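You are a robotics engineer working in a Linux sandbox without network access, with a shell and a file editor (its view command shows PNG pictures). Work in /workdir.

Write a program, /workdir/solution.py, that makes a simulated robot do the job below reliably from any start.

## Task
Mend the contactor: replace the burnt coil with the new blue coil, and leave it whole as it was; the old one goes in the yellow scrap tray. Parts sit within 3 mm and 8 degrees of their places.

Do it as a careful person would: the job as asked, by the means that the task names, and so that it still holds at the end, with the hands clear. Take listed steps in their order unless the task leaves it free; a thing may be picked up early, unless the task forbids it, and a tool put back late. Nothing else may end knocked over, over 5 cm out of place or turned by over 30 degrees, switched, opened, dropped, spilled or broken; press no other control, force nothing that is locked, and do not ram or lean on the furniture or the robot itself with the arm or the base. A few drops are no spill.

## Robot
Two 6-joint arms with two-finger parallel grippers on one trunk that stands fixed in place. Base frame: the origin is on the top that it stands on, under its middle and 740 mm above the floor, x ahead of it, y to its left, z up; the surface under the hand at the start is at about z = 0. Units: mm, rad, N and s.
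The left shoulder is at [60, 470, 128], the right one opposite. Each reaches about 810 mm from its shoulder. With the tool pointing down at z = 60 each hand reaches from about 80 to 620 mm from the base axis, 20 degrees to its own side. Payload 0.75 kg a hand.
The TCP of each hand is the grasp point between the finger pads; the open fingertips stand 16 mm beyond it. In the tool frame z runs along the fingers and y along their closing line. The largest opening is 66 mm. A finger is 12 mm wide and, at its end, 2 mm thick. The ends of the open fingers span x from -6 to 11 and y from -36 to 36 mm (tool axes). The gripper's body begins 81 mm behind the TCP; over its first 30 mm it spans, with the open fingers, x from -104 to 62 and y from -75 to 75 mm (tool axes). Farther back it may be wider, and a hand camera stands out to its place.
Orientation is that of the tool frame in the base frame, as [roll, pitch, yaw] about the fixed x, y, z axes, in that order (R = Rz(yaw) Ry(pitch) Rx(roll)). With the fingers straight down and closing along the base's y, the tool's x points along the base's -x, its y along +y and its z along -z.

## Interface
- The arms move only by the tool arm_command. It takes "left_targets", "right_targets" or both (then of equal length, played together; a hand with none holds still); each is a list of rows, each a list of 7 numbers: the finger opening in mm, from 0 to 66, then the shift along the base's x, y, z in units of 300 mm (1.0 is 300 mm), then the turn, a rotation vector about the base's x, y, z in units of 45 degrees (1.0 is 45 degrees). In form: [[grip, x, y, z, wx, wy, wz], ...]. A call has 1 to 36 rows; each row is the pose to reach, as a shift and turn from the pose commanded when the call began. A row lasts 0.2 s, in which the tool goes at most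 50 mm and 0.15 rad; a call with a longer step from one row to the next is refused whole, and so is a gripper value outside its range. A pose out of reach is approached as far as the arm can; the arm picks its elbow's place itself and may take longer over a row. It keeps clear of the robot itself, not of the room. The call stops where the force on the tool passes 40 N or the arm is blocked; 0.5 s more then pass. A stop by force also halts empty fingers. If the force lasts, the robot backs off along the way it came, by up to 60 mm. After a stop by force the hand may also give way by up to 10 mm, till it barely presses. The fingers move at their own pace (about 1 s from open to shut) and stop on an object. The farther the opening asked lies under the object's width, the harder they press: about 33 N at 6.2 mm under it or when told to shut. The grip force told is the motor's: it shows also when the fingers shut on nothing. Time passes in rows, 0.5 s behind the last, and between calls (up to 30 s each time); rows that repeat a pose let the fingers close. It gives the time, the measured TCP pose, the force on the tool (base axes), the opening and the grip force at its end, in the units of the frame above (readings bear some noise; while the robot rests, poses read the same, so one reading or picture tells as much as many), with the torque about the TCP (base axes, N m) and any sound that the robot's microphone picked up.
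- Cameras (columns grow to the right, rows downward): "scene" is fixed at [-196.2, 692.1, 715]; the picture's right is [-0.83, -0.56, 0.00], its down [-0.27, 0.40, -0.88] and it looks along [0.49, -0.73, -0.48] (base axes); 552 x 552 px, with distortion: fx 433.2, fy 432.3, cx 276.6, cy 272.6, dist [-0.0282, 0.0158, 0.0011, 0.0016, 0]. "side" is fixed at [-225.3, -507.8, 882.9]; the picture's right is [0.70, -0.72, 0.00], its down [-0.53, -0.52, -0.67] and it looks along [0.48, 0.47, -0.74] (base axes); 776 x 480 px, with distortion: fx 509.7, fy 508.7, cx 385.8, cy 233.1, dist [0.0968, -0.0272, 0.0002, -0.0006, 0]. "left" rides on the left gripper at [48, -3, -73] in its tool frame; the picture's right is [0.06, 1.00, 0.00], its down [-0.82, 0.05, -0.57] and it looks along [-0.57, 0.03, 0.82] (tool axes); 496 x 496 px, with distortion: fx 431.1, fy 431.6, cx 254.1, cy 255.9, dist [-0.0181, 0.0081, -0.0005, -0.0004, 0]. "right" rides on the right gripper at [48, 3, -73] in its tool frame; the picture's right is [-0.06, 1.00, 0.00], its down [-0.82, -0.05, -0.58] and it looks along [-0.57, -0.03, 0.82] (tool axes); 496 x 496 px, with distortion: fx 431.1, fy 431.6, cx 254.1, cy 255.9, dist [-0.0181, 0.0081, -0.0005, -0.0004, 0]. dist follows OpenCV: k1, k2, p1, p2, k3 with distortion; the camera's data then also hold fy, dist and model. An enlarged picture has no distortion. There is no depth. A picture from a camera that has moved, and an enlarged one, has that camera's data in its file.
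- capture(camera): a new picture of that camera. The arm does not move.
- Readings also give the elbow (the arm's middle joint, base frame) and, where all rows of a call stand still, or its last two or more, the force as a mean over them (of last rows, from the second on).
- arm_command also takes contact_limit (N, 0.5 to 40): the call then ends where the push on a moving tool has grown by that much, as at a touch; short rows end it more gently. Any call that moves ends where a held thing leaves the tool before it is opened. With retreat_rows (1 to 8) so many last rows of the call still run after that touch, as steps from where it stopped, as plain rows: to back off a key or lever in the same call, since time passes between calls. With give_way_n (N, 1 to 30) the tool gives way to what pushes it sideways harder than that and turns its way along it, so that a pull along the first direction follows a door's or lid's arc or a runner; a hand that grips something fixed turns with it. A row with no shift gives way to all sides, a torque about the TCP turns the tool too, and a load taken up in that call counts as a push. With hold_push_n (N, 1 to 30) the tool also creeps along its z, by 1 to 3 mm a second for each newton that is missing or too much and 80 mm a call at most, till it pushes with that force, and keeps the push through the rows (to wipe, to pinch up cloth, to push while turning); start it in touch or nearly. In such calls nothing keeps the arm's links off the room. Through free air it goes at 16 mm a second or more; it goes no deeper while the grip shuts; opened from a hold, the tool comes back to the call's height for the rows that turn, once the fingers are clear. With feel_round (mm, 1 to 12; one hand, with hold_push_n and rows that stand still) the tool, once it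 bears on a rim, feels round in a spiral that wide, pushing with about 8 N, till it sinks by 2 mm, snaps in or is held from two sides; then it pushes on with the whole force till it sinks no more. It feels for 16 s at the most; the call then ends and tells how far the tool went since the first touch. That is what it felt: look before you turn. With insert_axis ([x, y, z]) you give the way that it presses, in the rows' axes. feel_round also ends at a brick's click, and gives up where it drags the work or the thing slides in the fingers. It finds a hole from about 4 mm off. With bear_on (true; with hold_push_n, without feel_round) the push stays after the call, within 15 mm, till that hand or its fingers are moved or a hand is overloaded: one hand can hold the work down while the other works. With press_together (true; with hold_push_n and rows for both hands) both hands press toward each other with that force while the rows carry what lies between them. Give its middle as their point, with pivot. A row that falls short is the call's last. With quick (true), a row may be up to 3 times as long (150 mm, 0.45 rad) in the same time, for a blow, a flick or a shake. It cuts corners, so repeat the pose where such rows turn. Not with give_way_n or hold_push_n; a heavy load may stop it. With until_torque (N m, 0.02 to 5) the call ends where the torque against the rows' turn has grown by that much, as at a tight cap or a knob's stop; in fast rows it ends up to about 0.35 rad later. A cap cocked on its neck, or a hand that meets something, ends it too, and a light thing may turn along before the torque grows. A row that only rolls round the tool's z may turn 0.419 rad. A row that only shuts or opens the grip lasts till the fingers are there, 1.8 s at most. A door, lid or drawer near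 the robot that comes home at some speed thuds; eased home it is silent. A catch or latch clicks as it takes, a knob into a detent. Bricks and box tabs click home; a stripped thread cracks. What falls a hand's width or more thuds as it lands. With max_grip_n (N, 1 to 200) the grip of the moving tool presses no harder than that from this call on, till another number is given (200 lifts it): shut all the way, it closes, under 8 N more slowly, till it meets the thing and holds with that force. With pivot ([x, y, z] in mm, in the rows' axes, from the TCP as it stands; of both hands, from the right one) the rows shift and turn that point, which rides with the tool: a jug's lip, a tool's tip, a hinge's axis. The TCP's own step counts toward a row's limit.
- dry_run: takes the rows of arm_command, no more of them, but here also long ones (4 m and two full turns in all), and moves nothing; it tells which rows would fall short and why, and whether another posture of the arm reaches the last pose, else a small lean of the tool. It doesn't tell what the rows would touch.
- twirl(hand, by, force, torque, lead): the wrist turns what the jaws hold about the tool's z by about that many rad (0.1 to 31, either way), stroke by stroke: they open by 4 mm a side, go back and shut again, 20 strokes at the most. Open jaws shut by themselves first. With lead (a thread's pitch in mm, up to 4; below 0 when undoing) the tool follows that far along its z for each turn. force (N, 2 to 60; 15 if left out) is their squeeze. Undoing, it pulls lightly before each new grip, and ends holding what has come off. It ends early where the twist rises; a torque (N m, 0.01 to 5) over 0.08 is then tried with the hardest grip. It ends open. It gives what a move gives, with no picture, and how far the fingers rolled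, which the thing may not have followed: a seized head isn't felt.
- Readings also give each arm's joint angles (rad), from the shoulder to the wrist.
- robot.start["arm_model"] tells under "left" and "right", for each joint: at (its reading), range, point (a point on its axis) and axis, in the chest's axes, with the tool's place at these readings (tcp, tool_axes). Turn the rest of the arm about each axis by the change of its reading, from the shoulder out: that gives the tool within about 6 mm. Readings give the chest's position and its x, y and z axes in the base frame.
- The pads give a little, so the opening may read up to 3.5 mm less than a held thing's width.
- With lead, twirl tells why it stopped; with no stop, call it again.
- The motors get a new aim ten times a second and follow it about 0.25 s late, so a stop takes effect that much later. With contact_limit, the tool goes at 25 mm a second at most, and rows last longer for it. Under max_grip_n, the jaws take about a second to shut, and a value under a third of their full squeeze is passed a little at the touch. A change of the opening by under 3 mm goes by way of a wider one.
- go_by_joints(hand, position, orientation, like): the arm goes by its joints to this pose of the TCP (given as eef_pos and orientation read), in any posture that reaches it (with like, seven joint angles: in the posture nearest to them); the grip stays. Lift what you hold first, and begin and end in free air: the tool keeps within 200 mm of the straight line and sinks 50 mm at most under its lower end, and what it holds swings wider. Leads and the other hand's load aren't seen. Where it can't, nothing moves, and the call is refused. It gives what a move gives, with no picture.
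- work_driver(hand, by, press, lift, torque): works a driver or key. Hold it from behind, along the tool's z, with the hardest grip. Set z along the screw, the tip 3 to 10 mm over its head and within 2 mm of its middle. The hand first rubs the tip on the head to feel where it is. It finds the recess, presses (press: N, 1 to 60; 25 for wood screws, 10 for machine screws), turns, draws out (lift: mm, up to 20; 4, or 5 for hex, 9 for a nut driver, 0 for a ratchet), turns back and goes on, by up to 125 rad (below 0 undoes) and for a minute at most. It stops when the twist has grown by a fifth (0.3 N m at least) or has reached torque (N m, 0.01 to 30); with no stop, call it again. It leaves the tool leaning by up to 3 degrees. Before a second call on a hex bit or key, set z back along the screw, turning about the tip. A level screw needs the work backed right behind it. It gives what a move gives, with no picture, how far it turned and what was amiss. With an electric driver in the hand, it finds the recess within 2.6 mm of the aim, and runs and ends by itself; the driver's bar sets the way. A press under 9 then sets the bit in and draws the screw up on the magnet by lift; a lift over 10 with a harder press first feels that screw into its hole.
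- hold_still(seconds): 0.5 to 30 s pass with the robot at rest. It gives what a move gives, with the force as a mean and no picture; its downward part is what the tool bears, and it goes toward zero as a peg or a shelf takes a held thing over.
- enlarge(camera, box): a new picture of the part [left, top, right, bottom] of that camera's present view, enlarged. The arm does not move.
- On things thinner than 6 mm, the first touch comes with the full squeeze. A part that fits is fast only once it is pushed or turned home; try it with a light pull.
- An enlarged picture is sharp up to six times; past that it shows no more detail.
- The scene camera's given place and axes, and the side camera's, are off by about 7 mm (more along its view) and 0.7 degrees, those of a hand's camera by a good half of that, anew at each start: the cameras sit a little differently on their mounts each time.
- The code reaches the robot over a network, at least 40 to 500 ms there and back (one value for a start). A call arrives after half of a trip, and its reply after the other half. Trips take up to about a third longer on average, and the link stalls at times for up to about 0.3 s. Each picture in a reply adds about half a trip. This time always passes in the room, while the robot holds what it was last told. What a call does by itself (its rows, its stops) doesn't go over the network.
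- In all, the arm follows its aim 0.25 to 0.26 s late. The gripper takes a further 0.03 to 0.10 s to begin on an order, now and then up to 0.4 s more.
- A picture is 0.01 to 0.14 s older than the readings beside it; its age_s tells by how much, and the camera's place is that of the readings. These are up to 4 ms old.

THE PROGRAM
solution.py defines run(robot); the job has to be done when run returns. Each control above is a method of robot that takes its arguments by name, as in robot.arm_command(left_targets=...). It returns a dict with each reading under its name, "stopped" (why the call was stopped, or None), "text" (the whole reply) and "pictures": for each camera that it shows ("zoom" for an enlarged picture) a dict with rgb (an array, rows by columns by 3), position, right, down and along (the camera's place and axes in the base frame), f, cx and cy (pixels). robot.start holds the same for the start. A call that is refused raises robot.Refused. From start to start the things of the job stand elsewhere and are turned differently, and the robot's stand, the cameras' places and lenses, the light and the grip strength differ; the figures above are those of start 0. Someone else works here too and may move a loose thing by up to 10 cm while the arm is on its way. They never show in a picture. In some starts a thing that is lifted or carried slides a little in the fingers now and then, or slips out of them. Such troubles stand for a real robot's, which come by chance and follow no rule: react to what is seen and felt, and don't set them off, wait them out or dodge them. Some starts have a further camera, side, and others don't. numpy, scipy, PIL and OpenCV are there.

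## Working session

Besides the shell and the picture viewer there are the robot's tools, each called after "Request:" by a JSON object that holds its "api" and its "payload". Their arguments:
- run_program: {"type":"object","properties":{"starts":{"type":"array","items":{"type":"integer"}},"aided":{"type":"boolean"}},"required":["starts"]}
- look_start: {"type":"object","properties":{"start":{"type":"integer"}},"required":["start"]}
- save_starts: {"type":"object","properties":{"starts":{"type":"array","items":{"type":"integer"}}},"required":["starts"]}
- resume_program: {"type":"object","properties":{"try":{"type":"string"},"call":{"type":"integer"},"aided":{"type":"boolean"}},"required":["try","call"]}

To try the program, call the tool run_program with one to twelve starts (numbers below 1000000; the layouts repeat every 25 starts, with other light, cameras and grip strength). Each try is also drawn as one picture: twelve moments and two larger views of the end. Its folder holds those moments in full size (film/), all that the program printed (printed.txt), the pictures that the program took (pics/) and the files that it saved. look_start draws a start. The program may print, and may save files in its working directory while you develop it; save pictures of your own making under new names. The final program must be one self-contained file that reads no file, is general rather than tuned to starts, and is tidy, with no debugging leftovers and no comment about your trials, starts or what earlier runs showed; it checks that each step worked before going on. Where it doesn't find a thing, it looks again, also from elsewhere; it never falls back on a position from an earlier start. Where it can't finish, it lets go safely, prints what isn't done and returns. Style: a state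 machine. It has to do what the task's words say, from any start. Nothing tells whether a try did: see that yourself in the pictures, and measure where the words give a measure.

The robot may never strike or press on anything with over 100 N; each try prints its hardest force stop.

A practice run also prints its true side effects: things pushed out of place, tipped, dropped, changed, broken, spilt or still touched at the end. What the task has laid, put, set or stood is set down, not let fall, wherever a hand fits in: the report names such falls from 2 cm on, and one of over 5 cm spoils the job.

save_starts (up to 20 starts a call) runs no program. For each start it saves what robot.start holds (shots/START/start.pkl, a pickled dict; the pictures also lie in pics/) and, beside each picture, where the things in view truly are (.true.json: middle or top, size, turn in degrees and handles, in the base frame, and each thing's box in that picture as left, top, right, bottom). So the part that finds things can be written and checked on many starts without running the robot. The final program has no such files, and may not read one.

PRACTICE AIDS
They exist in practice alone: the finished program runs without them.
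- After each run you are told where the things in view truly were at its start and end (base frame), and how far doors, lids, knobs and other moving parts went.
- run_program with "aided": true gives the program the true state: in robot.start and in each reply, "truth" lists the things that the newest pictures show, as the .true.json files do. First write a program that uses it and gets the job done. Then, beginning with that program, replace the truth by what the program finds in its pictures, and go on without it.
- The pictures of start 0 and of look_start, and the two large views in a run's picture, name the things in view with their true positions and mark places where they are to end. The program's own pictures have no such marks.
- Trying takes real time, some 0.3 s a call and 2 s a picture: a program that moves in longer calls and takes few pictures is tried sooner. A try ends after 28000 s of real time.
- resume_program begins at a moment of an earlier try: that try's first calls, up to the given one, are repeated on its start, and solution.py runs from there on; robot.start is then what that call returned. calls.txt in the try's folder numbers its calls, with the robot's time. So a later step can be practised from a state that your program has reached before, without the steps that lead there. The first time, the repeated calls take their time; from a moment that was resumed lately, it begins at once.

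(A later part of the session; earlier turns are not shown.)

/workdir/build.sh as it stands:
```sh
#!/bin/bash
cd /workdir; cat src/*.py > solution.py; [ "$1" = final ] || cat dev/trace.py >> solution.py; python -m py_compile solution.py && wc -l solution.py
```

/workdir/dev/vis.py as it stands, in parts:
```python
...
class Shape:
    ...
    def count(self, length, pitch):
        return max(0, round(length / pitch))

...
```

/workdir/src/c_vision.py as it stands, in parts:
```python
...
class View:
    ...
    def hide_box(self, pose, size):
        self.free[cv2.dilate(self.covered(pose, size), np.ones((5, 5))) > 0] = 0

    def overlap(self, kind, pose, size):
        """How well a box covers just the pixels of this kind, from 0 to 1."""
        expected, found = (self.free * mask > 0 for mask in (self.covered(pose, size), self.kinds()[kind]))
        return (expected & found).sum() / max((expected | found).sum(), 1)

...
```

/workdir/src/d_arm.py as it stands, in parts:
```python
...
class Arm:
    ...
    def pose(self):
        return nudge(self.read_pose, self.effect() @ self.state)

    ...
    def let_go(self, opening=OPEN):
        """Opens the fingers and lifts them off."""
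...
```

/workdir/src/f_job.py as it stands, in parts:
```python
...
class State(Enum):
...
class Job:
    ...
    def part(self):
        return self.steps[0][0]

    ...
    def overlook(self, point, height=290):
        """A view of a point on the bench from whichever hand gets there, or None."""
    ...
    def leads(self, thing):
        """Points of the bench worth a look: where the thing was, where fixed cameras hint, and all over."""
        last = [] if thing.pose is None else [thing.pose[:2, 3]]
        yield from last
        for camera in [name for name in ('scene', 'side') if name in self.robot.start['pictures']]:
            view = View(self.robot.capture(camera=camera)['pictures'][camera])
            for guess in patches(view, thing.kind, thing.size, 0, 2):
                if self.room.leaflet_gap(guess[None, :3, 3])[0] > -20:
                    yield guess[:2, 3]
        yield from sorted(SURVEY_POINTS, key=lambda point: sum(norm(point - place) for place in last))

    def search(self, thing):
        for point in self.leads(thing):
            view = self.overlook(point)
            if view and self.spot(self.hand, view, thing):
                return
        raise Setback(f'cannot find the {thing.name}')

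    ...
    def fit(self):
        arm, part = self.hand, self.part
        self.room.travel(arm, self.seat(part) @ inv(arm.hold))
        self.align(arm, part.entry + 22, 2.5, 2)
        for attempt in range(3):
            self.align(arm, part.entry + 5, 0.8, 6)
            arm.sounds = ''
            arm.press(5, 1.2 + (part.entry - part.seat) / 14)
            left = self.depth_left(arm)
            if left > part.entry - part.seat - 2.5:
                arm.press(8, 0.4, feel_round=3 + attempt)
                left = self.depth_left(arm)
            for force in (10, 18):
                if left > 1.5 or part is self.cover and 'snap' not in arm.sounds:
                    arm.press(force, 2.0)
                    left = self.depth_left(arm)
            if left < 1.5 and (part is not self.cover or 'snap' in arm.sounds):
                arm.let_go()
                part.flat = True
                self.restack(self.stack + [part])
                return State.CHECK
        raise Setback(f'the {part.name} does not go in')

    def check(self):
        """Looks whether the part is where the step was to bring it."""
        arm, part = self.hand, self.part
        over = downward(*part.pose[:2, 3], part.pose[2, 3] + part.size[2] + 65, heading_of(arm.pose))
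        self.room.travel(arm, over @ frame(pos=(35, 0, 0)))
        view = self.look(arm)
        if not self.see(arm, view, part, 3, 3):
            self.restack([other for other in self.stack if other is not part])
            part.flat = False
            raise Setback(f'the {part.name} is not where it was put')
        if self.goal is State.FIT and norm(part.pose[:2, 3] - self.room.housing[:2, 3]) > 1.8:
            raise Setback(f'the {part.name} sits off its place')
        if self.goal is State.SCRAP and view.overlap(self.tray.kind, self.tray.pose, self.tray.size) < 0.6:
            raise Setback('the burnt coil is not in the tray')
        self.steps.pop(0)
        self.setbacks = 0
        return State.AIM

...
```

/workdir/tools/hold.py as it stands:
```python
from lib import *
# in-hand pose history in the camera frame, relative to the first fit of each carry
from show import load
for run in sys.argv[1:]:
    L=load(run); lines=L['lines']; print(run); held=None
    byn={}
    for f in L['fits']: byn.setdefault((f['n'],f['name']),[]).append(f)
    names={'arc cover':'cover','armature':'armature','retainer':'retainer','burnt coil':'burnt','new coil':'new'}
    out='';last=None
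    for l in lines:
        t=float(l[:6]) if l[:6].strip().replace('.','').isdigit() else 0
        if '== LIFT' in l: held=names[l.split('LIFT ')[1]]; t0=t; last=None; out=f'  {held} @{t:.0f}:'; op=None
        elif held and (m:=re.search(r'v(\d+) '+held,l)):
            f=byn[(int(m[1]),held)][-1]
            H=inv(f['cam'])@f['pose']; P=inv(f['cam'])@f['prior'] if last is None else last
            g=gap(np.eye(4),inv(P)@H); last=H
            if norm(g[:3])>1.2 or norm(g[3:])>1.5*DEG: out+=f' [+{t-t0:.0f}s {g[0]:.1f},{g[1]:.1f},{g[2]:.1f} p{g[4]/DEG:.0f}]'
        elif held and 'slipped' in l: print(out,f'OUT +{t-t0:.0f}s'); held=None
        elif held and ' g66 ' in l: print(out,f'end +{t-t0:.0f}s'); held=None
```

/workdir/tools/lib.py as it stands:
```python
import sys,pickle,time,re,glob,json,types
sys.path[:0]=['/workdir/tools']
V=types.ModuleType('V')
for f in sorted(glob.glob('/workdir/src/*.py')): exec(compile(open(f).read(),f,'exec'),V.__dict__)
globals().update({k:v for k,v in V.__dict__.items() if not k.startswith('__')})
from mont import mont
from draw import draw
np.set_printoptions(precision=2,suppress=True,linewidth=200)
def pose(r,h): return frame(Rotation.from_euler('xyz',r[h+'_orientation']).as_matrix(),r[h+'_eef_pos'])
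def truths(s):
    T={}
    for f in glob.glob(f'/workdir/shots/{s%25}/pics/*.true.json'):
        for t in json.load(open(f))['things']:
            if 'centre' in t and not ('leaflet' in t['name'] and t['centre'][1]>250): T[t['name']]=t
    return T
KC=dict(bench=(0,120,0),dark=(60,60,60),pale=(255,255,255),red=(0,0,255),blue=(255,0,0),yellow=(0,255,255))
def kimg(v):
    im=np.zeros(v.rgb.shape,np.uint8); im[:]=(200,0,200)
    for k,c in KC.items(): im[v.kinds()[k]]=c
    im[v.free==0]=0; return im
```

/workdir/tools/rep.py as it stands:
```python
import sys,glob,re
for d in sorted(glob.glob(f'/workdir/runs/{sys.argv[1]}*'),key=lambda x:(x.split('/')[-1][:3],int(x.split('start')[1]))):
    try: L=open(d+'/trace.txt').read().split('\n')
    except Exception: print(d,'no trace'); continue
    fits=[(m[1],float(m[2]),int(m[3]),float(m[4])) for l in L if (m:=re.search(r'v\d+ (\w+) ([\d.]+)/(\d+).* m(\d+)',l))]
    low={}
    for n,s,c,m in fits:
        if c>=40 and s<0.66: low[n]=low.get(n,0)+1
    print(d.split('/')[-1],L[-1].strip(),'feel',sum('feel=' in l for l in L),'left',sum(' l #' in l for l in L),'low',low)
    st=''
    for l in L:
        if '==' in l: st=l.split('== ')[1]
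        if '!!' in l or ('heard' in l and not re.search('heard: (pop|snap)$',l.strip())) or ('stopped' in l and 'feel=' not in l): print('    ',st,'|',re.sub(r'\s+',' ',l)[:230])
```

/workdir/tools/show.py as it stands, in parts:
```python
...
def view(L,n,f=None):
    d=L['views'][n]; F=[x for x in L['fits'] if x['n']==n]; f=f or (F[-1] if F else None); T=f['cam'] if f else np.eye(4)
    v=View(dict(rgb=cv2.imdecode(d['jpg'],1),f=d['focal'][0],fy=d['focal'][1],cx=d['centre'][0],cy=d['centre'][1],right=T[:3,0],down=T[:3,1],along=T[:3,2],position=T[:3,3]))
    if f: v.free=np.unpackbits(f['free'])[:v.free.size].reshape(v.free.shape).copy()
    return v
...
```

```bash
cd /workdir && python - <<'E'
def sub(path, old, new, cnt=1):
    s=open(path).read(); assert s.count(old)>=1, (path, old[:60]); open(path,'w').write(s.replace(old,new,cnt))
f='src/f_job.py'
sub(f,'''        if self.goal is State.SCRAP and view.overlap(''','''        view.hide_box(part.pose, part.size)
        if self.goal is State.SCRAP and view.overlap(''')
E
./build.sh; awk '/== LIFT/{p=1} p' runs/012_start7/trace.txt | cut -c1-170 | head -36; python tools/rep.py 012 | cut -c1-200 | grep -v 'not in the tray'; cd tools; python hold.py 012_start7
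```

```text
1496 solution.py
  65.5 == LIFT new coil
  67.5  l #31 follow n5 g0 (214.7 127.8 48.9 y-8.2 t1.3) o43.4 F [-0.1 -0.2 -5.2]   
  67.5       TRUE new blue coil [223.0, 129.0, 34.0] -9.0 1
  67.5    v12 new 0.84/137 (216.0 128.2 20.5 y171.6 t1.2) d 1.2 0.6 m0
  67.5 == PARK new coil
  71.7  l #33 follow n6 g0 (216.5 124.5 112.2 y-8.7 t0.8) o0.0 F [ 0.6 -1.   2. ]  stopped in row 6 (left hand): the held thing left the tool; the commanded pose is now t
  71.7 !! Setback('the new coil slipped out of the fingers')
  71.7 == RECOVER new coil
  73.9  l #34 set_fi n2 g66 (216.6 124.7 111.7 y-8.5 t0.9) o65.6 F [-0.1  0.5  1.4]   
  75.7  l #35 follow n4 g66 (216.0 126.4 131.9 y-8.4 t2.6) o65.6 F [-0.4 -0.7 -1.7]   
  75.7 == AIM new coil
  75.7 == FIND new coil
  80.7  l #36 follow n20 g66 (198.0 127.4 169.6 y129.7 t4.1) o65.6 F [-0.2 -0.5 -1.9]   
  83.0  l #37 follow n7 g66 (192.4 130.1 173.6 y171.4 t1.6) o65.6 F [ 0.7 -0.7 -2.9]   
  83.0       TRUE new blue coil [219.0, 116.0, 13.0] 11.0 0
  83.0    v13 housing 0.75/130 (242.6 -23.2 0.0 y-90.2 t0.5) d 5.5 0.5 m2
  83.0    v13 new 0.13/165 (203.7 105.3 80.9 y-5.0 t6.4) d 24.1 7.2 m17
  83.0    v13 new 0.96/181 (212.1 114.5 0.7 y12.2 t0.8) d 2.3 2.4 m0
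  83.0    v13 new 0.40/163 (209.3 116.4 -0.7 y102.5 t5.4) d 1.7 5.9 m1
  83.0    v13 new 0.53/6 (247.5 -21.4 19.7 y-89.7 t0.2) d 0.8 0.4 m0
  83.0    v13 new 0.22/5 (248.6 -21.6 25.2 y-90.2 t0.1) d 0.5 0.2 m0
  83.0    v13 new 0.11/4 (248.0 -21.6 29.9 y-90.0 t0.0) d 0.2 0.1 m0
  83.0    v13 new 0.00/3 (248.1 -21.6 35.0 y-90.1 t0.0) d 0.0 0.0 m0
  83.0    v13 new 0.66/3 (248.1 -22.1 40.3 y-89.9 t0.2) d 0.6 0.2 m0
  91.8  l #39 follow n20 g66 (228.4 122.4 114.9 y32.7 t2.9) o65.6 F [-2.1  3.8 -0.5]   
  93.5  l #40 follow n4 g66 (240.4 118.9 107.5 y12.2 t0.5) o65.6 F [-0.6  0.1  1.5]   
  93.5    v14 housing 0.68/48 (247.4 -22.6 0.2 y-89.8 t0.1) d 1.2 0.1 m1
  93.5    v14 new 0.98/160 (214.7 114.8 0.1 y12.2 t0.1) d 2.5 0.1 m0
  93.5 == GRASP new coil
  96.5  l #42 follow n5 g66 (211.1 112.7 58.0 y12.5 t0.5) o65.6 F [-0.1 -0.9  2.6]   
  97.7  l #43 follow n1 g66 (211.8 114.7 53.7 y12.0 t0.1) o65.6 F [0.5 0.4 1.2]   
  97.7    v15 housing 1.00/2 (246.7 -21.9 -0.0 y-89.8 t0.0) d 0.2 0.0 m0
  97.7    v15 new 0.93/160 (213.5 115.2 0.2 y12.3 t0.2) d 1.1 0.2 m0
 100.8  l #45 follow n6 g66 (212.8 113.1 27.5 y12.6 t0.1) o65.6 F [ 1.3 -1.3  2.3] cont=20  
 102.0  l #46 follow n1 g66 (210.3 115.2 25.7 y12.3 t0.4) o65.6 F [ 2.9 -5.  -0.9]   
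 103.1  l #47 follow n1 g66 (209.8 115.3 27.6 y11.6 t0.3) o65.6 F [ 1.5 -3.1 -2.3]   
012_start5 570.6 cpu 60 pictures 123 feel 0 left 24 low {'new': 2}
012_start7 574.5 cpu 62 pictures 99 feel 2 left 38 low {'tray': 1, 'new': 4, 'housing': 1}
     PARK new coil |  71.7 l #33 follow n6 g0 (216.5 124.5 112.2 y-8.7 t0.8) o0.0 F [ 0.6 -1. 2. ] stopped in row 6 (left hand): the held thing left the tool; the commanded pose is now the measured on
     PARK new coil |  71.7 !! Setback('the new coil slipped out of the fingers')
012_start7
  new @66: [+2s 0.9,0.1,-0.9 p-0] OUT +6s
  new @106: end +22s
  cover @162: end +20s
  armature @201: [+11s -0.8,0.0,-0.9 p1] end +23s
  retainer @242: end +22s
  burnt @287: end +24s
  burnt @334: end +20s
  new @375: [+11s 0.0,0.1,0.4 p0] end +32s
  retainer @429: [+26s 0.1,0.0,0.5 p-2] end +30s
  armature @479: end +32s
  cover @536: [+2s -1.2,-0.0,0.2 p-1] [+9s -0.4,0.2,-6.7 p1] end +28s
```

```bash
cd /workdir && python - <<'E'
def sub(path, old, new, cnt=1):
    s=open(path).read(); assert s.count(old)>=1, (path, old[:60]); open(path,'w').write(s.replace(old,new,cnt))
f='src/f_job.py'
sub(f,'''        """Points of the bench worth a look: where the thing was, where fixed cameras hint, and all over."""
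        last = [] if thing.pose is None else [thing.pose[:2, 3]]
        yield from last
''','''        """Points of the bench worth a look: where the thing was, where fixed cameras hint, and all over."""
        last = [] if thing.pose is None else [thing.pose[:2, 3]]
        yield from last * 2
''')
sub(f,'''        for point in self.leads(thing):
            view = self.overlook(point)
''','''        for count, point in enumerate(self.leads(thing)):
            view = self.overlook(point, 290 if count else 220)
''')
sub(f,'''        arm.let_go()
        return State.AIM
''','''        arm.let_go()
        if self.steps and not self.part.flat:
            self.search(self.part)
        return State.AIM
''')
E
./build.sh
```

```text
1498 solution.py
```

Request:
{"api": "run_program", "payload": {"starts": [26,27,29,31,33,34,35,36], "aided": true}}

```text
start 26: the program ran to its end; ended at 490 s after 284 calls; force stops 0; side effects: none; picture: runs/013_start26/film.png
truly, at the start (base frame, mm): new blue coil middle [109.0, 4.0, 13.0], turned -176.0 degrees; white coil retainer middle [250.0, -70.0, 51.0], turned -90.0 degrees; red armature middle [250.0, -70.0, 72.0], turned -90.0 degrees; grey arc cover middle [250.0, -70.0, 90.0], turned -90.0 degrees; burnt coil middle [250.0, -70.0, 33.0], turned -90.0 degrees; scrap tray top [200.0, -255.0, 4.0], turned -92.0 degrees; leaflet middle [554.0, 510.0, 133.0], turned -90.0 degrees; yellow scrap tray middle [200.0, -255.0, 15.0], turned -92.0 degrees; clear fuse cover middle [320.0, 330.0, 18.0], turned -90.0 degrees; clear fuse cover middle [320.0, 270.0, 18.0], turned -90.0 degrees; insulating tape middle [495.0, -400.0, 10.0], turned 90.0 degrees; green fuse middle [220.0, 317.0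, 15.0], turned -90.0 degrees; leaflet middle [516.0, -31.0, 133.0], turned -82.0 degrees; red fuse middle [220.0, 271.0, 15.0], turned -90.0 degrees; clear fuse cover middle [320.0, 210.0, 18.0], turned -90.0 degrees; green fuse middle [220.0, 225.0, 15.0], turned -90.0 degrees
truly, at the end (base frame, mm): new blue coil middle [249.0, -70.0, 33.0], turned 90.0 degrees; white coil retainer middle [249.0, -70.0, 51.0], turned -90.0 degrees; red armature middle [251.0, -69.0, 72.0], turned -90.0 degrees; grey arc cover middle [250.0, -70.0, 90.0], turned -90.0 degrees; burnt coil middle [202.0, -258.0, 17.0], turned -92.0 degrees; scrap tray top [200.0, -255.0, 4.0], turned -92.0 degrees; clear fuse cover middle [320.0, 330.0, 18.0], turned -90.0 degrees; clear fuse cover middle [320.0, 270.0, 18.0], turned -90.0 degrees; red fuse middle [220.0, 271.0, 15.0], turned -90.0 degrees; clear fuse cover middle [320.0, 210.0, 18.0], turned -90.0 degrees; yellow scrap tray middle [200.0, -255.0, 15.0], turned -92.0 degrees; insulating tape middle [495.0, -400.0, 10.0], turned 90.0 degrees; green fuse middle [220.0, 225.0, 15.0], turned -90.0 degrees; leaflet middle [554.0, 510.0, 133.0], turned -90.0 degrees; marker pen middle [595.0, -470.0, 9.0], turned 115.0 degrees; leaflet middle [516.0, -31.0, 133.0], turned -82.0 degrees
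The contactor is mended and the burnt coil lies in the scrap tray.

start 27: the program ran to its end; ended at 385 s after 256 calls; force stops 0; side effects: none; picture: runs/013_start27/film.png
truly, at the start (base frame, mm): new blue coil middle [236.0, 95.0, 13.0], turned -149.0 degrees; white coil retainer middle [250.0, -70.0, 51.0], turned -90.0 degrees; grey arc cover middle [250.0, -70.0, 90.0], turned -90.0 degrees; burnt coil middle [250.0, -70.0, 33.0], turned -90.0 degrees; scrap tray top [202.0, -289.0, 4.0], turned -69.0 degrees; leaflet middle [476.0, -80.0, 133.0], turned -94.0 degrees; clear fuse cover middle [320.0, 210.0, 18.0], turned -90.0 degrees; green fuse middle [220.0, 225.0, 15.0], turned -90.0 degrees; clear fuse cover middle [320.0, 270.0, 18.0], turned -90.0 degrees; yellow scrap tray middle [202.0, -289.0, 15.0], turned -69.0 degrees; red fuse middle [220.0, 271.0, 15.0], turned -90.0 degrees; green fuse middle [220.0, 317.0, 15.0], turned -90.0 degrees; insulating tape middle [495.0, -400.0, 10.0], turned 90.0 degrees
truly, at the end (base frame, mm): new blue coil middle [251.0, -69.0, 33.0], turned 90.0 degrees; white coil retainer middle [251.0, -69.0, 51.0], turned -90.0 degrees; grey arc cover middle [250.0, -70.0, 90.0], turned -90.0 degrees; burnt coil middle [202.0, -291.0, 17.0], turned -99.0 degrees; scrap tray top [202.0, -289.0, 4.0], turned -69.0 degrees; clear fuse cover middle [320.0, 270.0, 18.0], turned -90.0 degrees; green fuse middle [220.0, 317.0, 15.0], turned -90.0 degrees; red fuse middle [220.0, 271.0, 15.0], turned -90.0 degrees; yellow scrap tray middle [202.0, -289.0, 15.0], turned -69.0 degrees; insulating tape middle [495.0, -400.0, 10.0], turned 90.0 degrees; clear fuse cover middle [320.0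, 210.0, 18.0], turned -90.0 degrees; green fuse middle [220.0, 225.0, 15.0], turned -90.0 degrees; leaflet middle [554.0, 510.0, 133.0], turned -90.0 degrees; marker pen middle [595.0, -470.0, 9.0], turned 115.0 degrees; leaflet middle [476.0, -80.0, 133.0], turned -94.0 degrees
The contactor is mended and the burnt coil lies in the scrap tray.

start 29: the program ran to its end; ended at 449 s after 323 calls; force stops 0; side effects: none; picture: runs/013_start29/film.png
truly, at the start (base frame, mm): new blue coil middle [125.0, 43.0, 13.0], turned -72.0 degrees; white coil retainer middle [250.0, -70.0, 51.0], turned -90.0 degrees; red armature middle [250.0, -70.0, 72.0], turned -90.0 degrees; grey arc cover middle [250.0, -70.0, 90.0], turned -90.0 degrees; burnt coil middle [250.0, -70.0, 33.0], turned -90.0 degrees; yellow scrap tray middle [318.0, -303.0, 15.0], turned -84.0 degrees; clear fuse cover middle [320.0, 210.0, 18.0], turned -90.0 degrees; insulating tape middle [495.0, -400.0, 10.0], turned 90.0 degrees; green fuse middle [220.0, 225.0, 15.0], turned -90.0 degrees; leaflet middle [547.0, -41.0, 133.0], turned -81.0 degrees; clear fuse cover middle [320.0, 270.0, 18.0], turned -90.0 degrees; red fuse middle [220.0, 271.0, 15.0], turned -90.0 degrees; green fuse middle [220.0, 317.0, 15.0], turned -90.0 degrees; clear fuse cover middle [320.0, 330.0, 18.0], turned -90.0 degrees; marker pen middle [595.0, -470.0, 9.0], turned 115.0 degrees
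truly, at the end (base frame, mm): new blue coil middle [250.0, -70.0, 33.0], turned -90.0 degrees; white coil retainer middle [356.0, -69.0, 29.0], turned -138.0 degrees; red armature middle [143.0, -161.0, 12.0], turned -89.0 degrees; grey arc cover middle [362.0, -63.0, 12.0], turned -90.0 degrees; burnt coil middle [322.0, -301.0, 17.0], turned -114.0 degrees; scrap tray top [319.0, -303.0, 4.0], turned -84.0 degrees; clear fuse cover middle [320.0, 330.0, 18.0], turned -90.0 degrees; yellow scrap tray middle [319.0, -303.0, 15.0], turned -84.0 degrees; green fuse middle [220.0, 317.0, 15.0], turned -90.0 degrees; clear fuse cover middle [320.0, 270.0, 18.0], turned -90.0 degrees; red fuse middle [220.0, 271.0, 15.0], turned -90.0 degrees; clear fuse cover middle [320.0, 210.0, 18.0], turned -90.0 degrees; insulating tape middle [495.0, -400.0, 10.0], turned 90.0 degrees; green fuse middle [220.0, 225.0, 15.0], turned -90.0 degrees; leaflet middle [554.0, 510.0, 133.0], turned -90.0 degrees; marker pen middle [595.0, -470.0, 9.0], turned 115.0 degrees
FIT: the retainer slipped out of the fingers
GRASP: the retainer is no longer under the hand
FIND: cannot find the retainer
GRASP: the retainer is no longer under the hand
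GRASP: the retainer is no longer under the hand
GRASP: the retainer is no longer under the hand
GRASP: the retainer is no longer under the hand
GRASP: the retainer is no longer under the hand
GRASP: the retainer is no longer under the hand
GRASP: the retainer is no longer under the hand
GRASP: the retainer is no longer under the hand
Not done: fit the retainer, fit the armature, fit the arc cover

start 31: the program ran to its end; ended at 442 s after 314 calls; force stops 0; side effects: none; picture: runs/013_start31/film.png
truly, at the start (base frame, mm): new blue coil middle [310.0, 51.0, 13.0], turned -157.0 degrees; white coil retainer middle [250.0, -70.0, 51.0], turned -90.0 degrees; grey arc cover middle [250.0, -70.0, 90.0], turned -90.0 degrees; burnt coil middle [250.0, -70.0, 33.0], turned -90.0 degrees; scrap tray top [133.0, -291.0, 4.0], turned -101.0 degrees; clear fuse cover middle [320.0, 330.0, 18.0], turned -90.0 degrees; leaflet middle [554.0, 510.0, 133.0], turned -90.0 degrees; green fuse middle [220.0, 317.0, 15.0], turned -90.0 degrees; clear fuse cover middle [320.0, 270.0, 18.0], turned -90.0 degrees; yellow scrap tray middle [133.0, -291.0, 15.0], turned -101.0 degrees; red fuse middle [220.0, 271.0, 15.0], turned -90.0 degrees; insulating tape middle [495.0, -400.0, 10.0], turned 90.0 degrees; clear fuse cover middle [320.0, 210.0, 18.0], turned -90.0 degrees; green fuse middle [220.0, 225.0, 15.0], turned -90.0 degrees; leaflet middle [553.0, -68.0, 133.0], turned -94.0 degrees
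truly, at the end (base frame, mm): new blue coil middle [250.0, -69.0, 33.0], turned 90.0 degrees; white coil retainer middle [250.0, -70.0, 51.0], turned -90.0 degrees; red armature middle [251.0, -70.0, 72.0], turned -90.0 degrees; grey arc cover middle [250.0, -70.0, 90.0], turned -90.0 degrees; burnt coil middle [133.0, -292.0, 17.0], turned -101.0 degrees; scrap tray top [133.0, -291.0, 4.0], turned -101.0 degrees; clear fuse cover middle [320.0, 330.0, 18.0], turned -90.0 degrees; clear fuse cover middle [320.0, 270.0, 18.0], turned -90.0 degrees; green fuse middle [220.0, 317.0, 15.0], turned -90.0 degrees; red fuse middle [220.0, 271.0, 15.0], turned -90.0 degrees; clear fuse cover middle [320.0, 210.0, 18.0], turned -90.0 degrees; leaflet middle [554.0, 510.0, 133.0], turned -90.0 degrees; insulating tape middle [495.0, -400.0, 10.0], turned 90.0 degrees; green fuse middle [220.0, 225.0, 15.0], turned -90.0 degrees; yellow scrap tray middle [133.0, -291.0, 15.0], turned -101.0 degrees; marker pen middle [595.0, -470.0, 9.0], turned 115.0 degrees
FIT: the armature does not go in
The contactor is mended and the burnt coil lies in the scrap tray.

start 33: the program ran to its end; ended at 451 s after 269 calls; force stops 0; side effects: none; picture: runs/013_start33/film.png
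truly, at the start (base frame, mm): new blue coil middle [113.0, -33.0, 13.0], turned 64.0 degrees; white coil retainer middle [250.0, -70.0, 51.0], turned -90.0 degrees; red armature middle [250.0, -70.0, 72.0], turned -90.0 degrees; grey arc cover middle [250.0, -70.0, 90.0], turned -90.0 degrees; burnt coil middle [250.0, -70.0, 33.0], turned -90.0 degrees; scrap tray top [329.0, -310.0, 4.0], turned -56.0 degrees; yellow scrap tray middle [329.0, -310.0, 15.0], turned -56.0 degrees; insulating tape middle [495.0, -400.0, 10.0], turned 90.0 degrees; clear fuse cover middle [320.0, 210.0, 18.0], turned -90.0 degrees; leaflet middle [543.0, 31.0, 133.0], turned -84.0 degrees; green fuse middle [220.0, 225.0, 15.0], turned -90.0 degrees; clear fuse cover middle [320.0, 270.0, 18.0], turned -90.0 degrees; red fuse middle [220.0, 271.0, 15.0], turned -90.0 degrees; marker pen middle [595.0, -470.0, 9.0], turned 115.0 degrees; clear fuse cover middle [320.0, 330.0, 18.0], turned -90.0 degrees
truly, at the end (base frame, mm): new blue coil middle [250.0, -69.0, 33.0], turned 91.0 degrees; white coil retainer middle [250.0, -69.0, 51.0], turned -89.0 degrees; red armature middle [251.0, -69.0, 72.0], turned -90.0 degrees; grey arc cover middle [250.0, -70.0, 90.0], turned -90.0 degrees; burnt coil middle [329.0, -310.0, 17.0], turned -116.0 degrees; scrap tray top [329.0, -310.0, 4.0], turned -56.0 degrees; yellow scrap tray middle [329.0, -310.0, 15.0], turned -56.0 degrees; clear fuse cover middle [320.0, 210.0, 18.0], turned -90.0 degrees; insulating tape middle [495.0, -400.0, 10.0], turned 90.0 degrees; green fuse middle [220.0, 225.0, 15.0], turned -90.0 degrees; leaflet middle [554.0, 510.0, 133.0], turned -90.0 degrees; marker pen middle [595.0, -470.0, 9.0], turned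 115.0 degrees
The contactor is mended and the burnt coil lies in the scrap tray.

start 34: the program ran to its end; ended at 406 s after 269 calls; force stops 0; side effects: none; picture: runs/013_start34/film.png
truly, at the start (base frame, mm): new blue coil middle [62.0, 114.0, 13.0], turned -61.0 degrees; white coil retainer middle [250.0, -70.0, 51.0], turned -90.0 degrees; red armature middle [250.0, -70.0, 72.0], turned -90.0 degrees; grey arc cover middle [250.0, -70.0, 90.0], turned -90.0 degrees; burnt coil middle [250.0, -70.0, 33.0], turned -90.0 degrees; scrap tray top [189.0, -265.0, 4.0], turned -95.0 degrees; leaflet middle [554.0, 510.0, 133.0], turned -90.0 degrees; clear fuse cover middle [320.0, 330.0, 18.0], turned -90.0 degrees; yellow scrap tray middle [189.0, -265.0, 15.0], turned -95.0 degrees; insulating tape middle [495.0, -400.0, 10.0], turned 90.0 degrees; clear fuse cover middle [320.0, 270.0, 18.0], turned -90.0 degrees; green fuse middle [220.0, 317.0, 15.0], turned -90.0 degrees; leaflet middle [543.0, -34.0, 133.0], turned -107.0 degrees; red fuse middle [220.0, 271.0, 15.0], turned -90.0 degrees; clear fuse cover middle [320.0, 210.0, 18.0], turned -90.0 degrees; green fuse middle [220.0, 225.0, 15.0], turned -90.0 degrees
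truly, at the end (base frame, mm): new blue coil middle [249.0, -70.0, 33.0], turned 90.0 degrees; white coil retainer middle [249.0, -70.0, 51.0], turned -90.0 degrees; grey arc cover middle [250.0, -70.0, 90.0], turned -90.0 degrees; burnt coil middle [190.0, -265.0, 17.0], turned -96.0 degrees; scrap tray top [189.0, -265.0, 4.0], turned -95.0 degrees; clear fuse cover middle [320.0, 330.0, 18.0], turned -90.0 degrees; green fuse middle [220.0, 317.0, 15.0], turned -90.0 degrees; clear fuse cover middle [320.0, 270.0, 18.0], turned -90.0 degrees; red fuse middle [220.0, 271.0, 15.0], turned -90.0 degrees; insulating tape middle [495.0, -400.0, 10.0], turned 90.0 degrees; clear fuse cover middle [320.0, 210.0, 18.0], turned -90.0 degrees; yellow scrap tray middle [189.0, -265.0, 15.0], turned -95.0 degrees; green fuse middle [220.0, 225.0, 15.0], turned -90.0 degrees; leaflet middle [554.0, 510.0, 133.0], turned -90.0 degrees; marker pen middle [595.0, -470.0, 9.0], turned 115.0 degrees
The contactor is mended and the burnt coil lies in the scrap tray.

start 35: the program ran to its end; ended at 352 s after 264 calls; force stops 0; side effects: none; picture: runs/013_start35/film.png
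truly, at the start (base frame, mm): new blue coil middle [244.0, 84.0, 13.0], turned 85.0 degrees; white coil retainer middle [250.0, -70.0, 51.0], turned -90.0 degrees; grey arc cover middle [250.0, -70.0, 90.0], turned -90.0 degrees; burnt coil middle [250.0, -70.0, 33.0], turned -90.0 degrees; scrap tray top [192.0, -307.0, 4.0], turned -118.0 degrees; yellow scrap tray middle [192.0, -307.0, 15.0], turned -118.0 degrees; clear fuse cover middle [320.0, 330.0, 18.0], turned -90.0 degrees; leaflet middle [554.0, 510.0, 133.0], turned -90.0 degrees; green fuse middle [220.0, 317.0, 15.0], turned -90.0 degrees; clear fuse cover middle [320.0, 270.0, 18.0], turned -90.0 degrees; red fuse middle [220.0, 271.0, 15.0], turned -90.0 degrees; insulating tape middle [495.0, -400.0, 10.0], turned 90.0 degrees; leaflet middle [497.0, -72.0, 133.0], turned -91.0 degrees; clear fuse cover middle [320.0, 210.0, 18.0], turned -90.0 degrees; green fuse middle [220.0, 225.0, 15.0], turned -90.0 degrees
truly, at the end (base frame, mm): new blue coil middle [251.0, -69.0, 33.0], turned -90.0 degrees; white coil retainer middle [251.0, -69.0, 51.0], turned -90.0 degrees; red armature middle [251.0, -68.0, 72.0], turned -90.0 degrees; grey arc cover middle [250.0, -70.0, 90.0], turned -90.0 degrees; burnt coil middle [193.0, -308.0, 17.0], turned -117.0 degrees; scrap tray top [192.0, -307.0, 4.0], turned -118.0 degrees; clear fuse cover middle [320.0, 330.0, 18.0], turned -90.0 degrees; green fuse middle [220.0, 317.0, 15.0], turned -90.0 degrees; clear fuse cover middle [320.0, 270.0, 18.0], turned -90.0 degrees; red fuse middle [220.0, 271.0, 15.0], turned -90.0 degrees; yellow scrap tray middle [192.0, -307.0, 15.0], turned -118.0 degrees; insulating tape middle [495.0, -400.0, 10.0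], turned 90.0 degrees; clear fuse cover middle [320.0, 210.0, 18.0], turned -90.0 degrees; green fuse middle [220.0, 225.0, 15.0], turned -90.0 degrees; leaflet middle [554.0, 510.0, 133.0], turned -90.0 degrees; marker pen middle [595.0, -470.0, 9.0], turned 115.0 degrees
GRASP: the retainer is no longer under the hand
The contactor is mended and the burnt coil lies in the scrap tray.

start 36: the program ran to its end; ended at 418 s after 260 calls; force stops 0; side effects: none; picture: runs/013_start36/film.png
truly, at the start (base frame, mm): new blue coil middle [130.0, -123.0, 13.0], turned 72.0 degrees; white coil retainer middle [250.0, -70.0, 51.0], turned -90.0 degrees; grey arc cover middle [250.0, -70.0, 90.0], turned -90.0 degrees; burnt coil middle [250.0, -70.0, 33.0], turned -90.0 degrees; scrap tray top [310.0, -315.0, 4.0], turned -89.0 degrees; leaflet middle [554.0, 510.0, 133.0], turned -90.0 degrees; insulating tape middle [495.0, -400.0, 10.0], turned 90.0 degrees; clear fuse cover middle [320.0, 330.0, 18.0], turned -90.0 degrees; yellow scrap tray middle [310.0, -315.0, 15.0], turned -89.0 degrees; marker pen middle [595.0, -470.0, 9.0], turned 115.0 degrees; clear fuse cover middle [320.0, 270.0, 18.0], turned -90.0 degrees; green fuse middle [220.0, 317.0, 15.0], turned -90.0 degrees; red fuse middle [220.0, 271.0, 15.0], turned -90.0 degrees; clear fuse cover middle [320.0, 210.0, 18.0], turned -90.0 degrees; green fuse middle [220.0, 225.0, 15.0], turned -90.0 degrees
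truly, at the end (base frame, mm): new blue coil middle [249.0, -70.0, 33.0], turned 90.0 degrees; white coil retainer middle [249.0, -70.0, 51.0], turned -90.0 degrees; grey arc cover middle [250.0, -70.0, 90.0], turned 90.0 degrees; burnt coil middle [311.0, -317.0, 17.0], turned -119.0 degrees; scrap tray top [310.0, -315.0, 4.0], turned -89.0 degrees; clear fuse cover middle [320.0, 330.0, 18.0], turned -90.0 degrees; yellow scrap tray middle [310.0, -315.0, 15.0], turned -89.0 degrees; green fuse middle [220.0, 317.0, 15.0], turned -90.0 degrees; clear fuse cover middle [320.0, 270.0, 18.0], turned -90.0 degrees; red fuse middle [220.0, 271.0, 15.0], turned -90.0 degrees; clear fuse cover middle [320.0, 210.0, 18.0], turned -90.0 degrees; green fuse middle [220.0, 225.0, 15.0], turned -90.0 degrees; insulating tape middle [495.0, -400.0, 10.0], turned 90.0 degrees; leaflet middle [554.0, 510.0, 133.0], turned -90.0 degrees; marker pen middle [595.0, -470.0, 9.0], turned 115.0 degrees
GRASP: the arc cover is no longer under the hand
The contactor is mended and the burnt coil lies in the scrap tray.
```

```bash
cd /workdir; python tools/rep.py 013 | cut -c1-200 | grep -v 'GRASP retainer | .*longer' ; cd tools; python hold.py 013_start29; cd ..; echo; grep -n "TRUE grey" runs/013_start36/trace.txt | cut -c1-120 | tail -8; grep -B12 -A14 '!! Setback' runs/013_start36/trace.txt | grep -v housing | cut -c1-150;  grep -B8 -A8 '!! Setback' runs/013_start35/trace.txt | grep -v housing| cut -c1-150
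```

```text
013_start26 489.6 cpu 54 pictures 97 feel 3 left 1 low {'tray': 1, 'new': 1}
013_start27 384.5 cpu 43 pictures 76 feel 1 left 26 low {'tray': 1, 'new': 2, 'housing': 1}
013_start29 449.1 cpu 83 pictures 101 feel 0 left 16 low {'tray': 1, 'new': 1, 'retainer': 92}
     FIT retainer |  215.5 r #166 follow n7 g0 (259.9 -61.3 122.4 y-89.1 t1.5) o0.0 F [-0.9 -0.4 -0.1] stopped in row 7 (right hand): the held thing left the tool; the commanded pose is now the measur
     FIT retainer |  215.5 !! Setback('the retainer slipped out of the fingers')
     FIND retainer |  361.9 !! Setback('cannot find the retainer')
013_start31 441.9 cpu 65 pictures 103 feel 2 left 20 low {'new': 2}
     FIT armature |  352.8 !! Setback('the armature does not go in')
013_start33 451.1 cpu 45 pictures 86 feel 1 left 2 low {'tray': 1, 'new': 1}
013_start34 406.1 cpu 45 pictures 83 feel 1 left 24 low {'tray': 1, 'new': 1}
013_start35 351.8 cpu 38 pictures 82 feel 1 left 23 low {'tray': 1, 'new': 1, 'housing': 1, 'retainer': 2}
013_start36 418.2 cpu 48 pictures 78 feel 0 left 20 low {'new': 1, 'housing': 1, 'cover': 3}
     GRASP arc cover |  302.4 !! Setback('the arc cover is no longer under the hand')
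013_start29
  cover @41: end +15s
  armature @75: [+9s -0.9,-0.0,-1.1 p1] end +18s
  retainer @104: end +16s
  burnt @140: end +20s
  new @175: [+8s -0.0,0.0,0.4 p0] end +17s
  retainer @209: OUT +6s

363: 333.7       TRUE grey arc cover [411.0, 19.0, 32.0] -85.0 0
371: 346.8       TRUE grey arc cover [361.0, 2.0, 56.0] 90.0 1
386: 370.1       TRUE grey arc cover [363.0, -2.0, 12.0] 90.0 0
399: 381.6       TRUE grey arc cover [361.0, -3.0, 27.0] 90.0 1
407: 391.7       TRUE grey arc cover [253.0, -70.0, 121.0] 91.0 21
411: 396.1       TRUE grey arc cover [250.0, -72.0, 115.0] 91.0 1
414: 399.2       TRUE grey arc cover [249.0, -70.0, 104.0] 90.0 0
417: 403.5       TRUE grey arc cover [250.0, -70.0, 90.0] 90.0 0
 295.5    v60 armature 0.82/253 (257.0 -65.5 60.7 y-89.0 t0.1) d 1.3 0.1 m2
 295.5 == AIM arc cover
 295.5 == FIND arc cover
 298.5  r #193 follow n5 g66 (376.4 -89.3 105.1 y-89.4 t1.3) o66.2 F [-3.1 -3.9 -0.2]   
 299.6  r #194 follow n1 g66 (369.3 -87.1 105.1 y-89.3 t0.3) o66.2 F [-3.4 -2.7  0. ]   
 299.6    v61 cover 0.89/342 (370.5 -60.6 0.1 y-89.3 t0.1) d 0.4 0.1 m0
 299.6 == GRASP arc cover
 302.4  r #196 follow n5 g66 (369.3 -59.0 53.2 y-89.6 t0.4) o66.2 F [-3.2 -3.8  0.8]   
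 302.4       TRUE grey arc cover [400.0, 1.0, 12.0] -85.0 0
 302.4    v62 cover 0.10/275 (368.9 -59.4 0.0 y-87.3 t0.0) d 1.9 2.1 m2
 302.4 !! Setback('the arc cover is no longer under the hand')
 302.4 == RECOVER arc cover
 304.8  r #198 set_fi n2 g66 (371.1 -57.1 52.8 y-89.7 t0.2) o66.2 F [-1.9 -4.6 -0.5]   
 306.5  r #199 follow n4 g66 (369.3 -57.9 76.9 y-89.3 t0.8) o66.2 F [ 1.2  0.8 -2.5]   
 306.5 == AIM arc cover
 306.5 == FIND arc cover
 308.0  r #200 follow n3 g66 (370.0 -56.2 106.1 y-89.0 t0.8) o66.2 F [ 0.6  1.  -1.5]   
 309.2  r #201 follow n2 g66 (373.0 -88.2 105.8 y-89.9 t0.2) o66.2 F [4.8 5.5 0.2]   
 309.2       TRUE grey arc cover [411.0, 20.0, 12.0] -85.0 0
 309.2    v63 cover 0.11/342 (380.4 -51.9 0.1 y-87.1 t0.0) d 13.2 2.3 m5
 309.2    v63 cover 0.91/380 (415.9 26.8 -0.0 y95.6 t0.1) d 1.1 5.6 m1
 314.7  r #203 follow n14 g66 (318.8 -400.2 242.2 y-178.9 t4.9) o66.2 F [2.5 1.1 2. ]   
 315.9  r #204 follow n2 g66 (310.3 -399.2 230.4 y179.8 t0.4) o66.2 F [ 0.  -0.4  0.7]   
 319.6  l #205 follow n14 g66 (415.7 57.1 81.5 y95.7 t1.0) o66.1 F [-5.   5.1 -1. ]   
 244.4    v52 retainer 0.97/140 (240.4 -189.0 -0.1 y-89.9 t0.0) d 0.2 0.1 m0
 244.4 == GRASP retainer
 246.2  r #176 follow n4 g66 (239.5 -189.2 38.4 y-90.3 t0.3) o66.2 F [-1.6 -3.5  0.3]   
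 247.1  r #177 follow n1 g66 (240.2 -184.9 36.7 y-89.8 t0.3) o66.2 F [-2.  -3.8  0.4]   
 247.1       TRUE white coil retainer [311.0, -205.0, 5.0] -91.0 0
 247.1    v53 retainer 0.13/140 (238.0 -187.9 -0.0 y-89.9 t0.0) d 2.7 0.0 m2
 247.1 !! Setback('the retainer is no longer under the hand')
 247.1 == RECOVER retainer
 249.0  r #179 set_fi n2 g66 (239.5 -183.9 37.0 y-89.5 t0.3) o66.2 F [-1.2 -2.4  0.3]   
 250.7  r #180 follow n5 g66 (239.4 -184.0 65.4 y-89.4 t0.3) o66.2 F [-0.7 -0.2 -3.1]   
 250.7 == AIM retainer
 250.7 == FIND retainer
 251.5  r #181 follow n1 g66 (239.5 -183.8 70.9 y-89.5 t0.3) o66.2 F [ 0.1 -0.6 -3.2]   
 252.8  r #182 follow n3 g66 (241.0 -212.8 85.6 y-89.8 t0.4) o66.2 F [ 2.4  3.2 -0.9]   
```

```bash
cd /workdir && awk '/== FIT arc cover/{p=1} p' runs/013_start36/trace.txt | grep -v housing | cut -c1-130 | head -14; echo; awk '/== FIT armature/{p=1} p' runs/013_start31/trace.txt | grep -v housing | cut -c1-190 | head -44
```

```text
 381.6 == FIT arc cover
 385.2  r #241 follow n7 g0 (372.5 13.6 133.6 y-87.9 t1.9) o53.1 F [ 0.6  0.5 -0.4]   
 386.3  r #242 follow n8 g0 (368.4 11.0 118.8 y-88.0 t0.5) o53.1 F [ 3.5  5.1 -0.7]   
 389.6  r #243 follow n12 g0 (251.6 -64.0 127.8 y-90.7 t0.7) o53.3 F [ 3.   5.2 -0.8]   
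 390.6  r #244 follow n1 g0 (254.4 -61.4 128.0 y-89.4 t1.0) o53.3 F [-0.4  1.1  4.2]   
 391.7  r #245 follow n1 g0 (259.4 -64.4 129.9 y-88.9 t0.6) o53.3 F [-2.6 -4.1 -2.3]   
 391.7       TRUE grey arc cover [253.0, -70.0, 121.0] 91.0 21
 391.7    v73 cover 0.22/235 (259.2 -69.5 112.3 y-88.7 t7.7) d 4.9 7.7 m10
 391.7    v73 cover 0.74/242 (259.8 -61.9 108.5 y-88.0 t20.8) d 6.4 20.8 m6
 396.1  r #247 follow n3 g0 (257.6 -63.6 123.0 y-88.3 t20.3) o53.3 F [-2.5 -5.6 -2.4]   
 396.1       TRUE grey arc cover [250.0, -72.0, 115.0] 91.0 1
 396.1    v74 cover 0.77/240 (257.5 -69.0 102.0 y-88.0 t0.1) d 0.1 0.1 m0
 399.2  r #249 follow n2 g0 (257.0 -61.3 112.8 y-88.9 t20.3) o53.3 F [ 0.3 -0.6  1.5]   
 399.2       TRUE grey arc cover [249.0, -70.0, 104.0] 90.0 0

 274.6 == FIT armature
 277.3  r #203 follow n5 g0 (269.9 -215.3 100.7 y-90.2 t1.0) o31.5 F [ 0.2 -0.1 -4.2]   
 279.5  r #204 follow n8 g0 (247.9 -68.5 120.2 y-89.7 t1.8) o31.5 F [-1.6 -4.2 -2.8]   
 280.4  r #205 follow n1 g0 (245.5 -66.7 119.4 y-90.2 t1.5) o31.5 F [-0.4  1.  -0.2]   
 280.4       TRUE red armature [250.0, -69.0, 112.0] -90.0 1
 280.4    v62 armature 0.71/191 (245.4 -69.7 100.6 y-90.0 t1.2) d 1.2 1.2 m0
 282.5  r #207 follow n3 g0 (244.2 -66.1 99.9 y-89.5 t0.3) o31.5 F [0.4 1.5 1.3]   
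 282.5       TRUE red armature [249.0, -69.0, 93.0] -90.0 0
 282.5    v63 armature 0.76/191 (244.2 -68.9 81.3 y-89.4 t0.2) d 0.3 0.2 m0
 284.7  r #209 follow n1 g0 (245.4 -68.1 97.1 y-90.0 t0.3) o31.5 F [ 1.1  3.8 -0.1]   
 284.7       TRUE red armature [251.0, -70.0, 90.0] -90.0 0
 284.7    v64 armature 0.78/191 (245.2 -70.8 78.5 y-89.9 t0.3) d 0.0 0.0 m0
 286.7  r #211 follow n1 g0 (245.9 -67.8 96.9 y-89.9 t0.2) o31.5 F [-0.7 -1.  -2.8]   
 286.7    v65 armature 0.78/191 (245.8 -70.6 78.3 y-89.8 t0.2) d 0.0 0.0 m0
 288.6  r #213 follow n1 g0 (245.4 -67.6 97.4 y-89.7 t0.2) o31.5 F [-0.4  1.5 -3. ]   
 288.6       TRUE red armature [250.0, -70.0, 91.0] -90.0 0
 288.6    v66 armature 0.76/191 (245.3 -70.4 78.8 y-89.6 t0.2) d 0.0 0.0 m0
 292.8  r #215 press n12 g0 (246.2 -64.4 94.4 y-89.9 t1.5) o31.5 F [1.1 1.6 2.1] hold=5  
 292.8       TRUE red armature [251.0, -67.0, 87.0] -90.0 2
 292.8    v67 armature 0.78/191 (246.2 -66.3 75.3 y-89.9 t2.0) d 0.6 0.5 m0
 300.6  r #217 press n2 g0 (246.1 -65.6 87.3 y-90.3 t1.8) o31.5 F [-1.4 -0.9  1.1] hold=8 feel=3 stopped in row 2 (right hand): it sank and bears again, or is held from two sides; the comman
 300.6       TRUE red armature [251.0, -68.0, 81.0] -91.0 10
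 300.6    v68 armature 0.76/184 (246.3 -66.4 69.3 y-90.4 t9.4) d 1.5 7.3 m6
 304.3  r #219 press n10 g0 (246.1 -65.6 87.4 y-90.3 t2.2) o31.5 F [-1.7 -3.6  9.9] hold=10  
 304.3    v69 armature 0.77/184 (246.3 -66.2 69.3 y-90.4 t9.8) d 0.2 0.2 m0
 308.1  r #221 press n10 g0 (246.3 -65.6 87.4 y-90.5 t2.5) o31.5 F [-2.  -5.6 16.3] hold=18  
 308.1    v70 armature 0.79/185 (246.3 -65.7 68.8 y-90.6 t10.5) d 0.7 0.4 m0
 310.4  r #223 follow n2 g0 (244.4 -66.7 83.1 y-89.5 t8.8) o31.7 F [-1.6 -2.7  0.8]   
 310.4       TRUE red armature [250.0, -70.0, 78.0] -90.0 6
 310.4    v71 armature 0.82/177 (244.5 -69.4 66.3 y-89.8 t5.8) d 1.7 6.3 m5
 312.7  r #225 follow n2 g0 (245.3 -67.1 94.4 y-89.3 t15.1) o31.7 F [-1.6 -5.7 -3.3]   
 312.7       TRUE red armature [250.0, -71.0, 89.0] -90.0 1
 312.7    v72 armature 0.76/177 (245.4 -71.3 77.3 y-89.6 t0.7) d 0.6 0.9 m0
 314.7  r #227 follow n1 g0 (245.5 -65.6 96.7 y-89.5 t15.7) o31.7 F [-2.  -6.1 -3. ]   
 314.7       TRUE red armature [250.0, -70.0, 92.0] -90.0 0
 314.7    v73 armature 0.82/180 (245.7 -69.9 79.6 y-89.6 t0.4) d 0.2 0.3 m0
 318.8  r #229 press n12 g0 (246.3 -62.7 92.2 y-89.8 t15.1) o31.7 F [-0.1 -1.2  5.2] hold=5  
 318.8       TRUE red armature [251.0, -67.0, 87.0] -90.0 2
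 318.8    v74 armature 0.78/176 (246.6 -66.6 75.3 y-89.8 t1.7) d 0.3 1.4 m0
 325.8  r #231 press n2 g0 (245.8 -63.6 85.4 y-90.2 t15.1) o31.6 F [-0.2 -0.1  1. ] hold=8 feel=4 stopped in row 2 (right hand): it sank and bears again, or is held from two sides; the comma
 325.8       TRUE red armature [251.0, -68.0, 81.0] -90.0 10
 325.8    v75 armature 0.70/168 (246.0 -66.3 69.5 y-89.8 t9.0) d 1.6 7.4 m7
 329.7  r #233 press n10 g0 (245.8 -63.6 85.5 y-90.2 t15.0) o31.6 F [-0.3  0.1 11.7] hold=10  
 329.7    v76 armature 0.75/170 (246.0 -65.9 69.4 y-89.6 t10.4) d 0.4 1.2 m0
```

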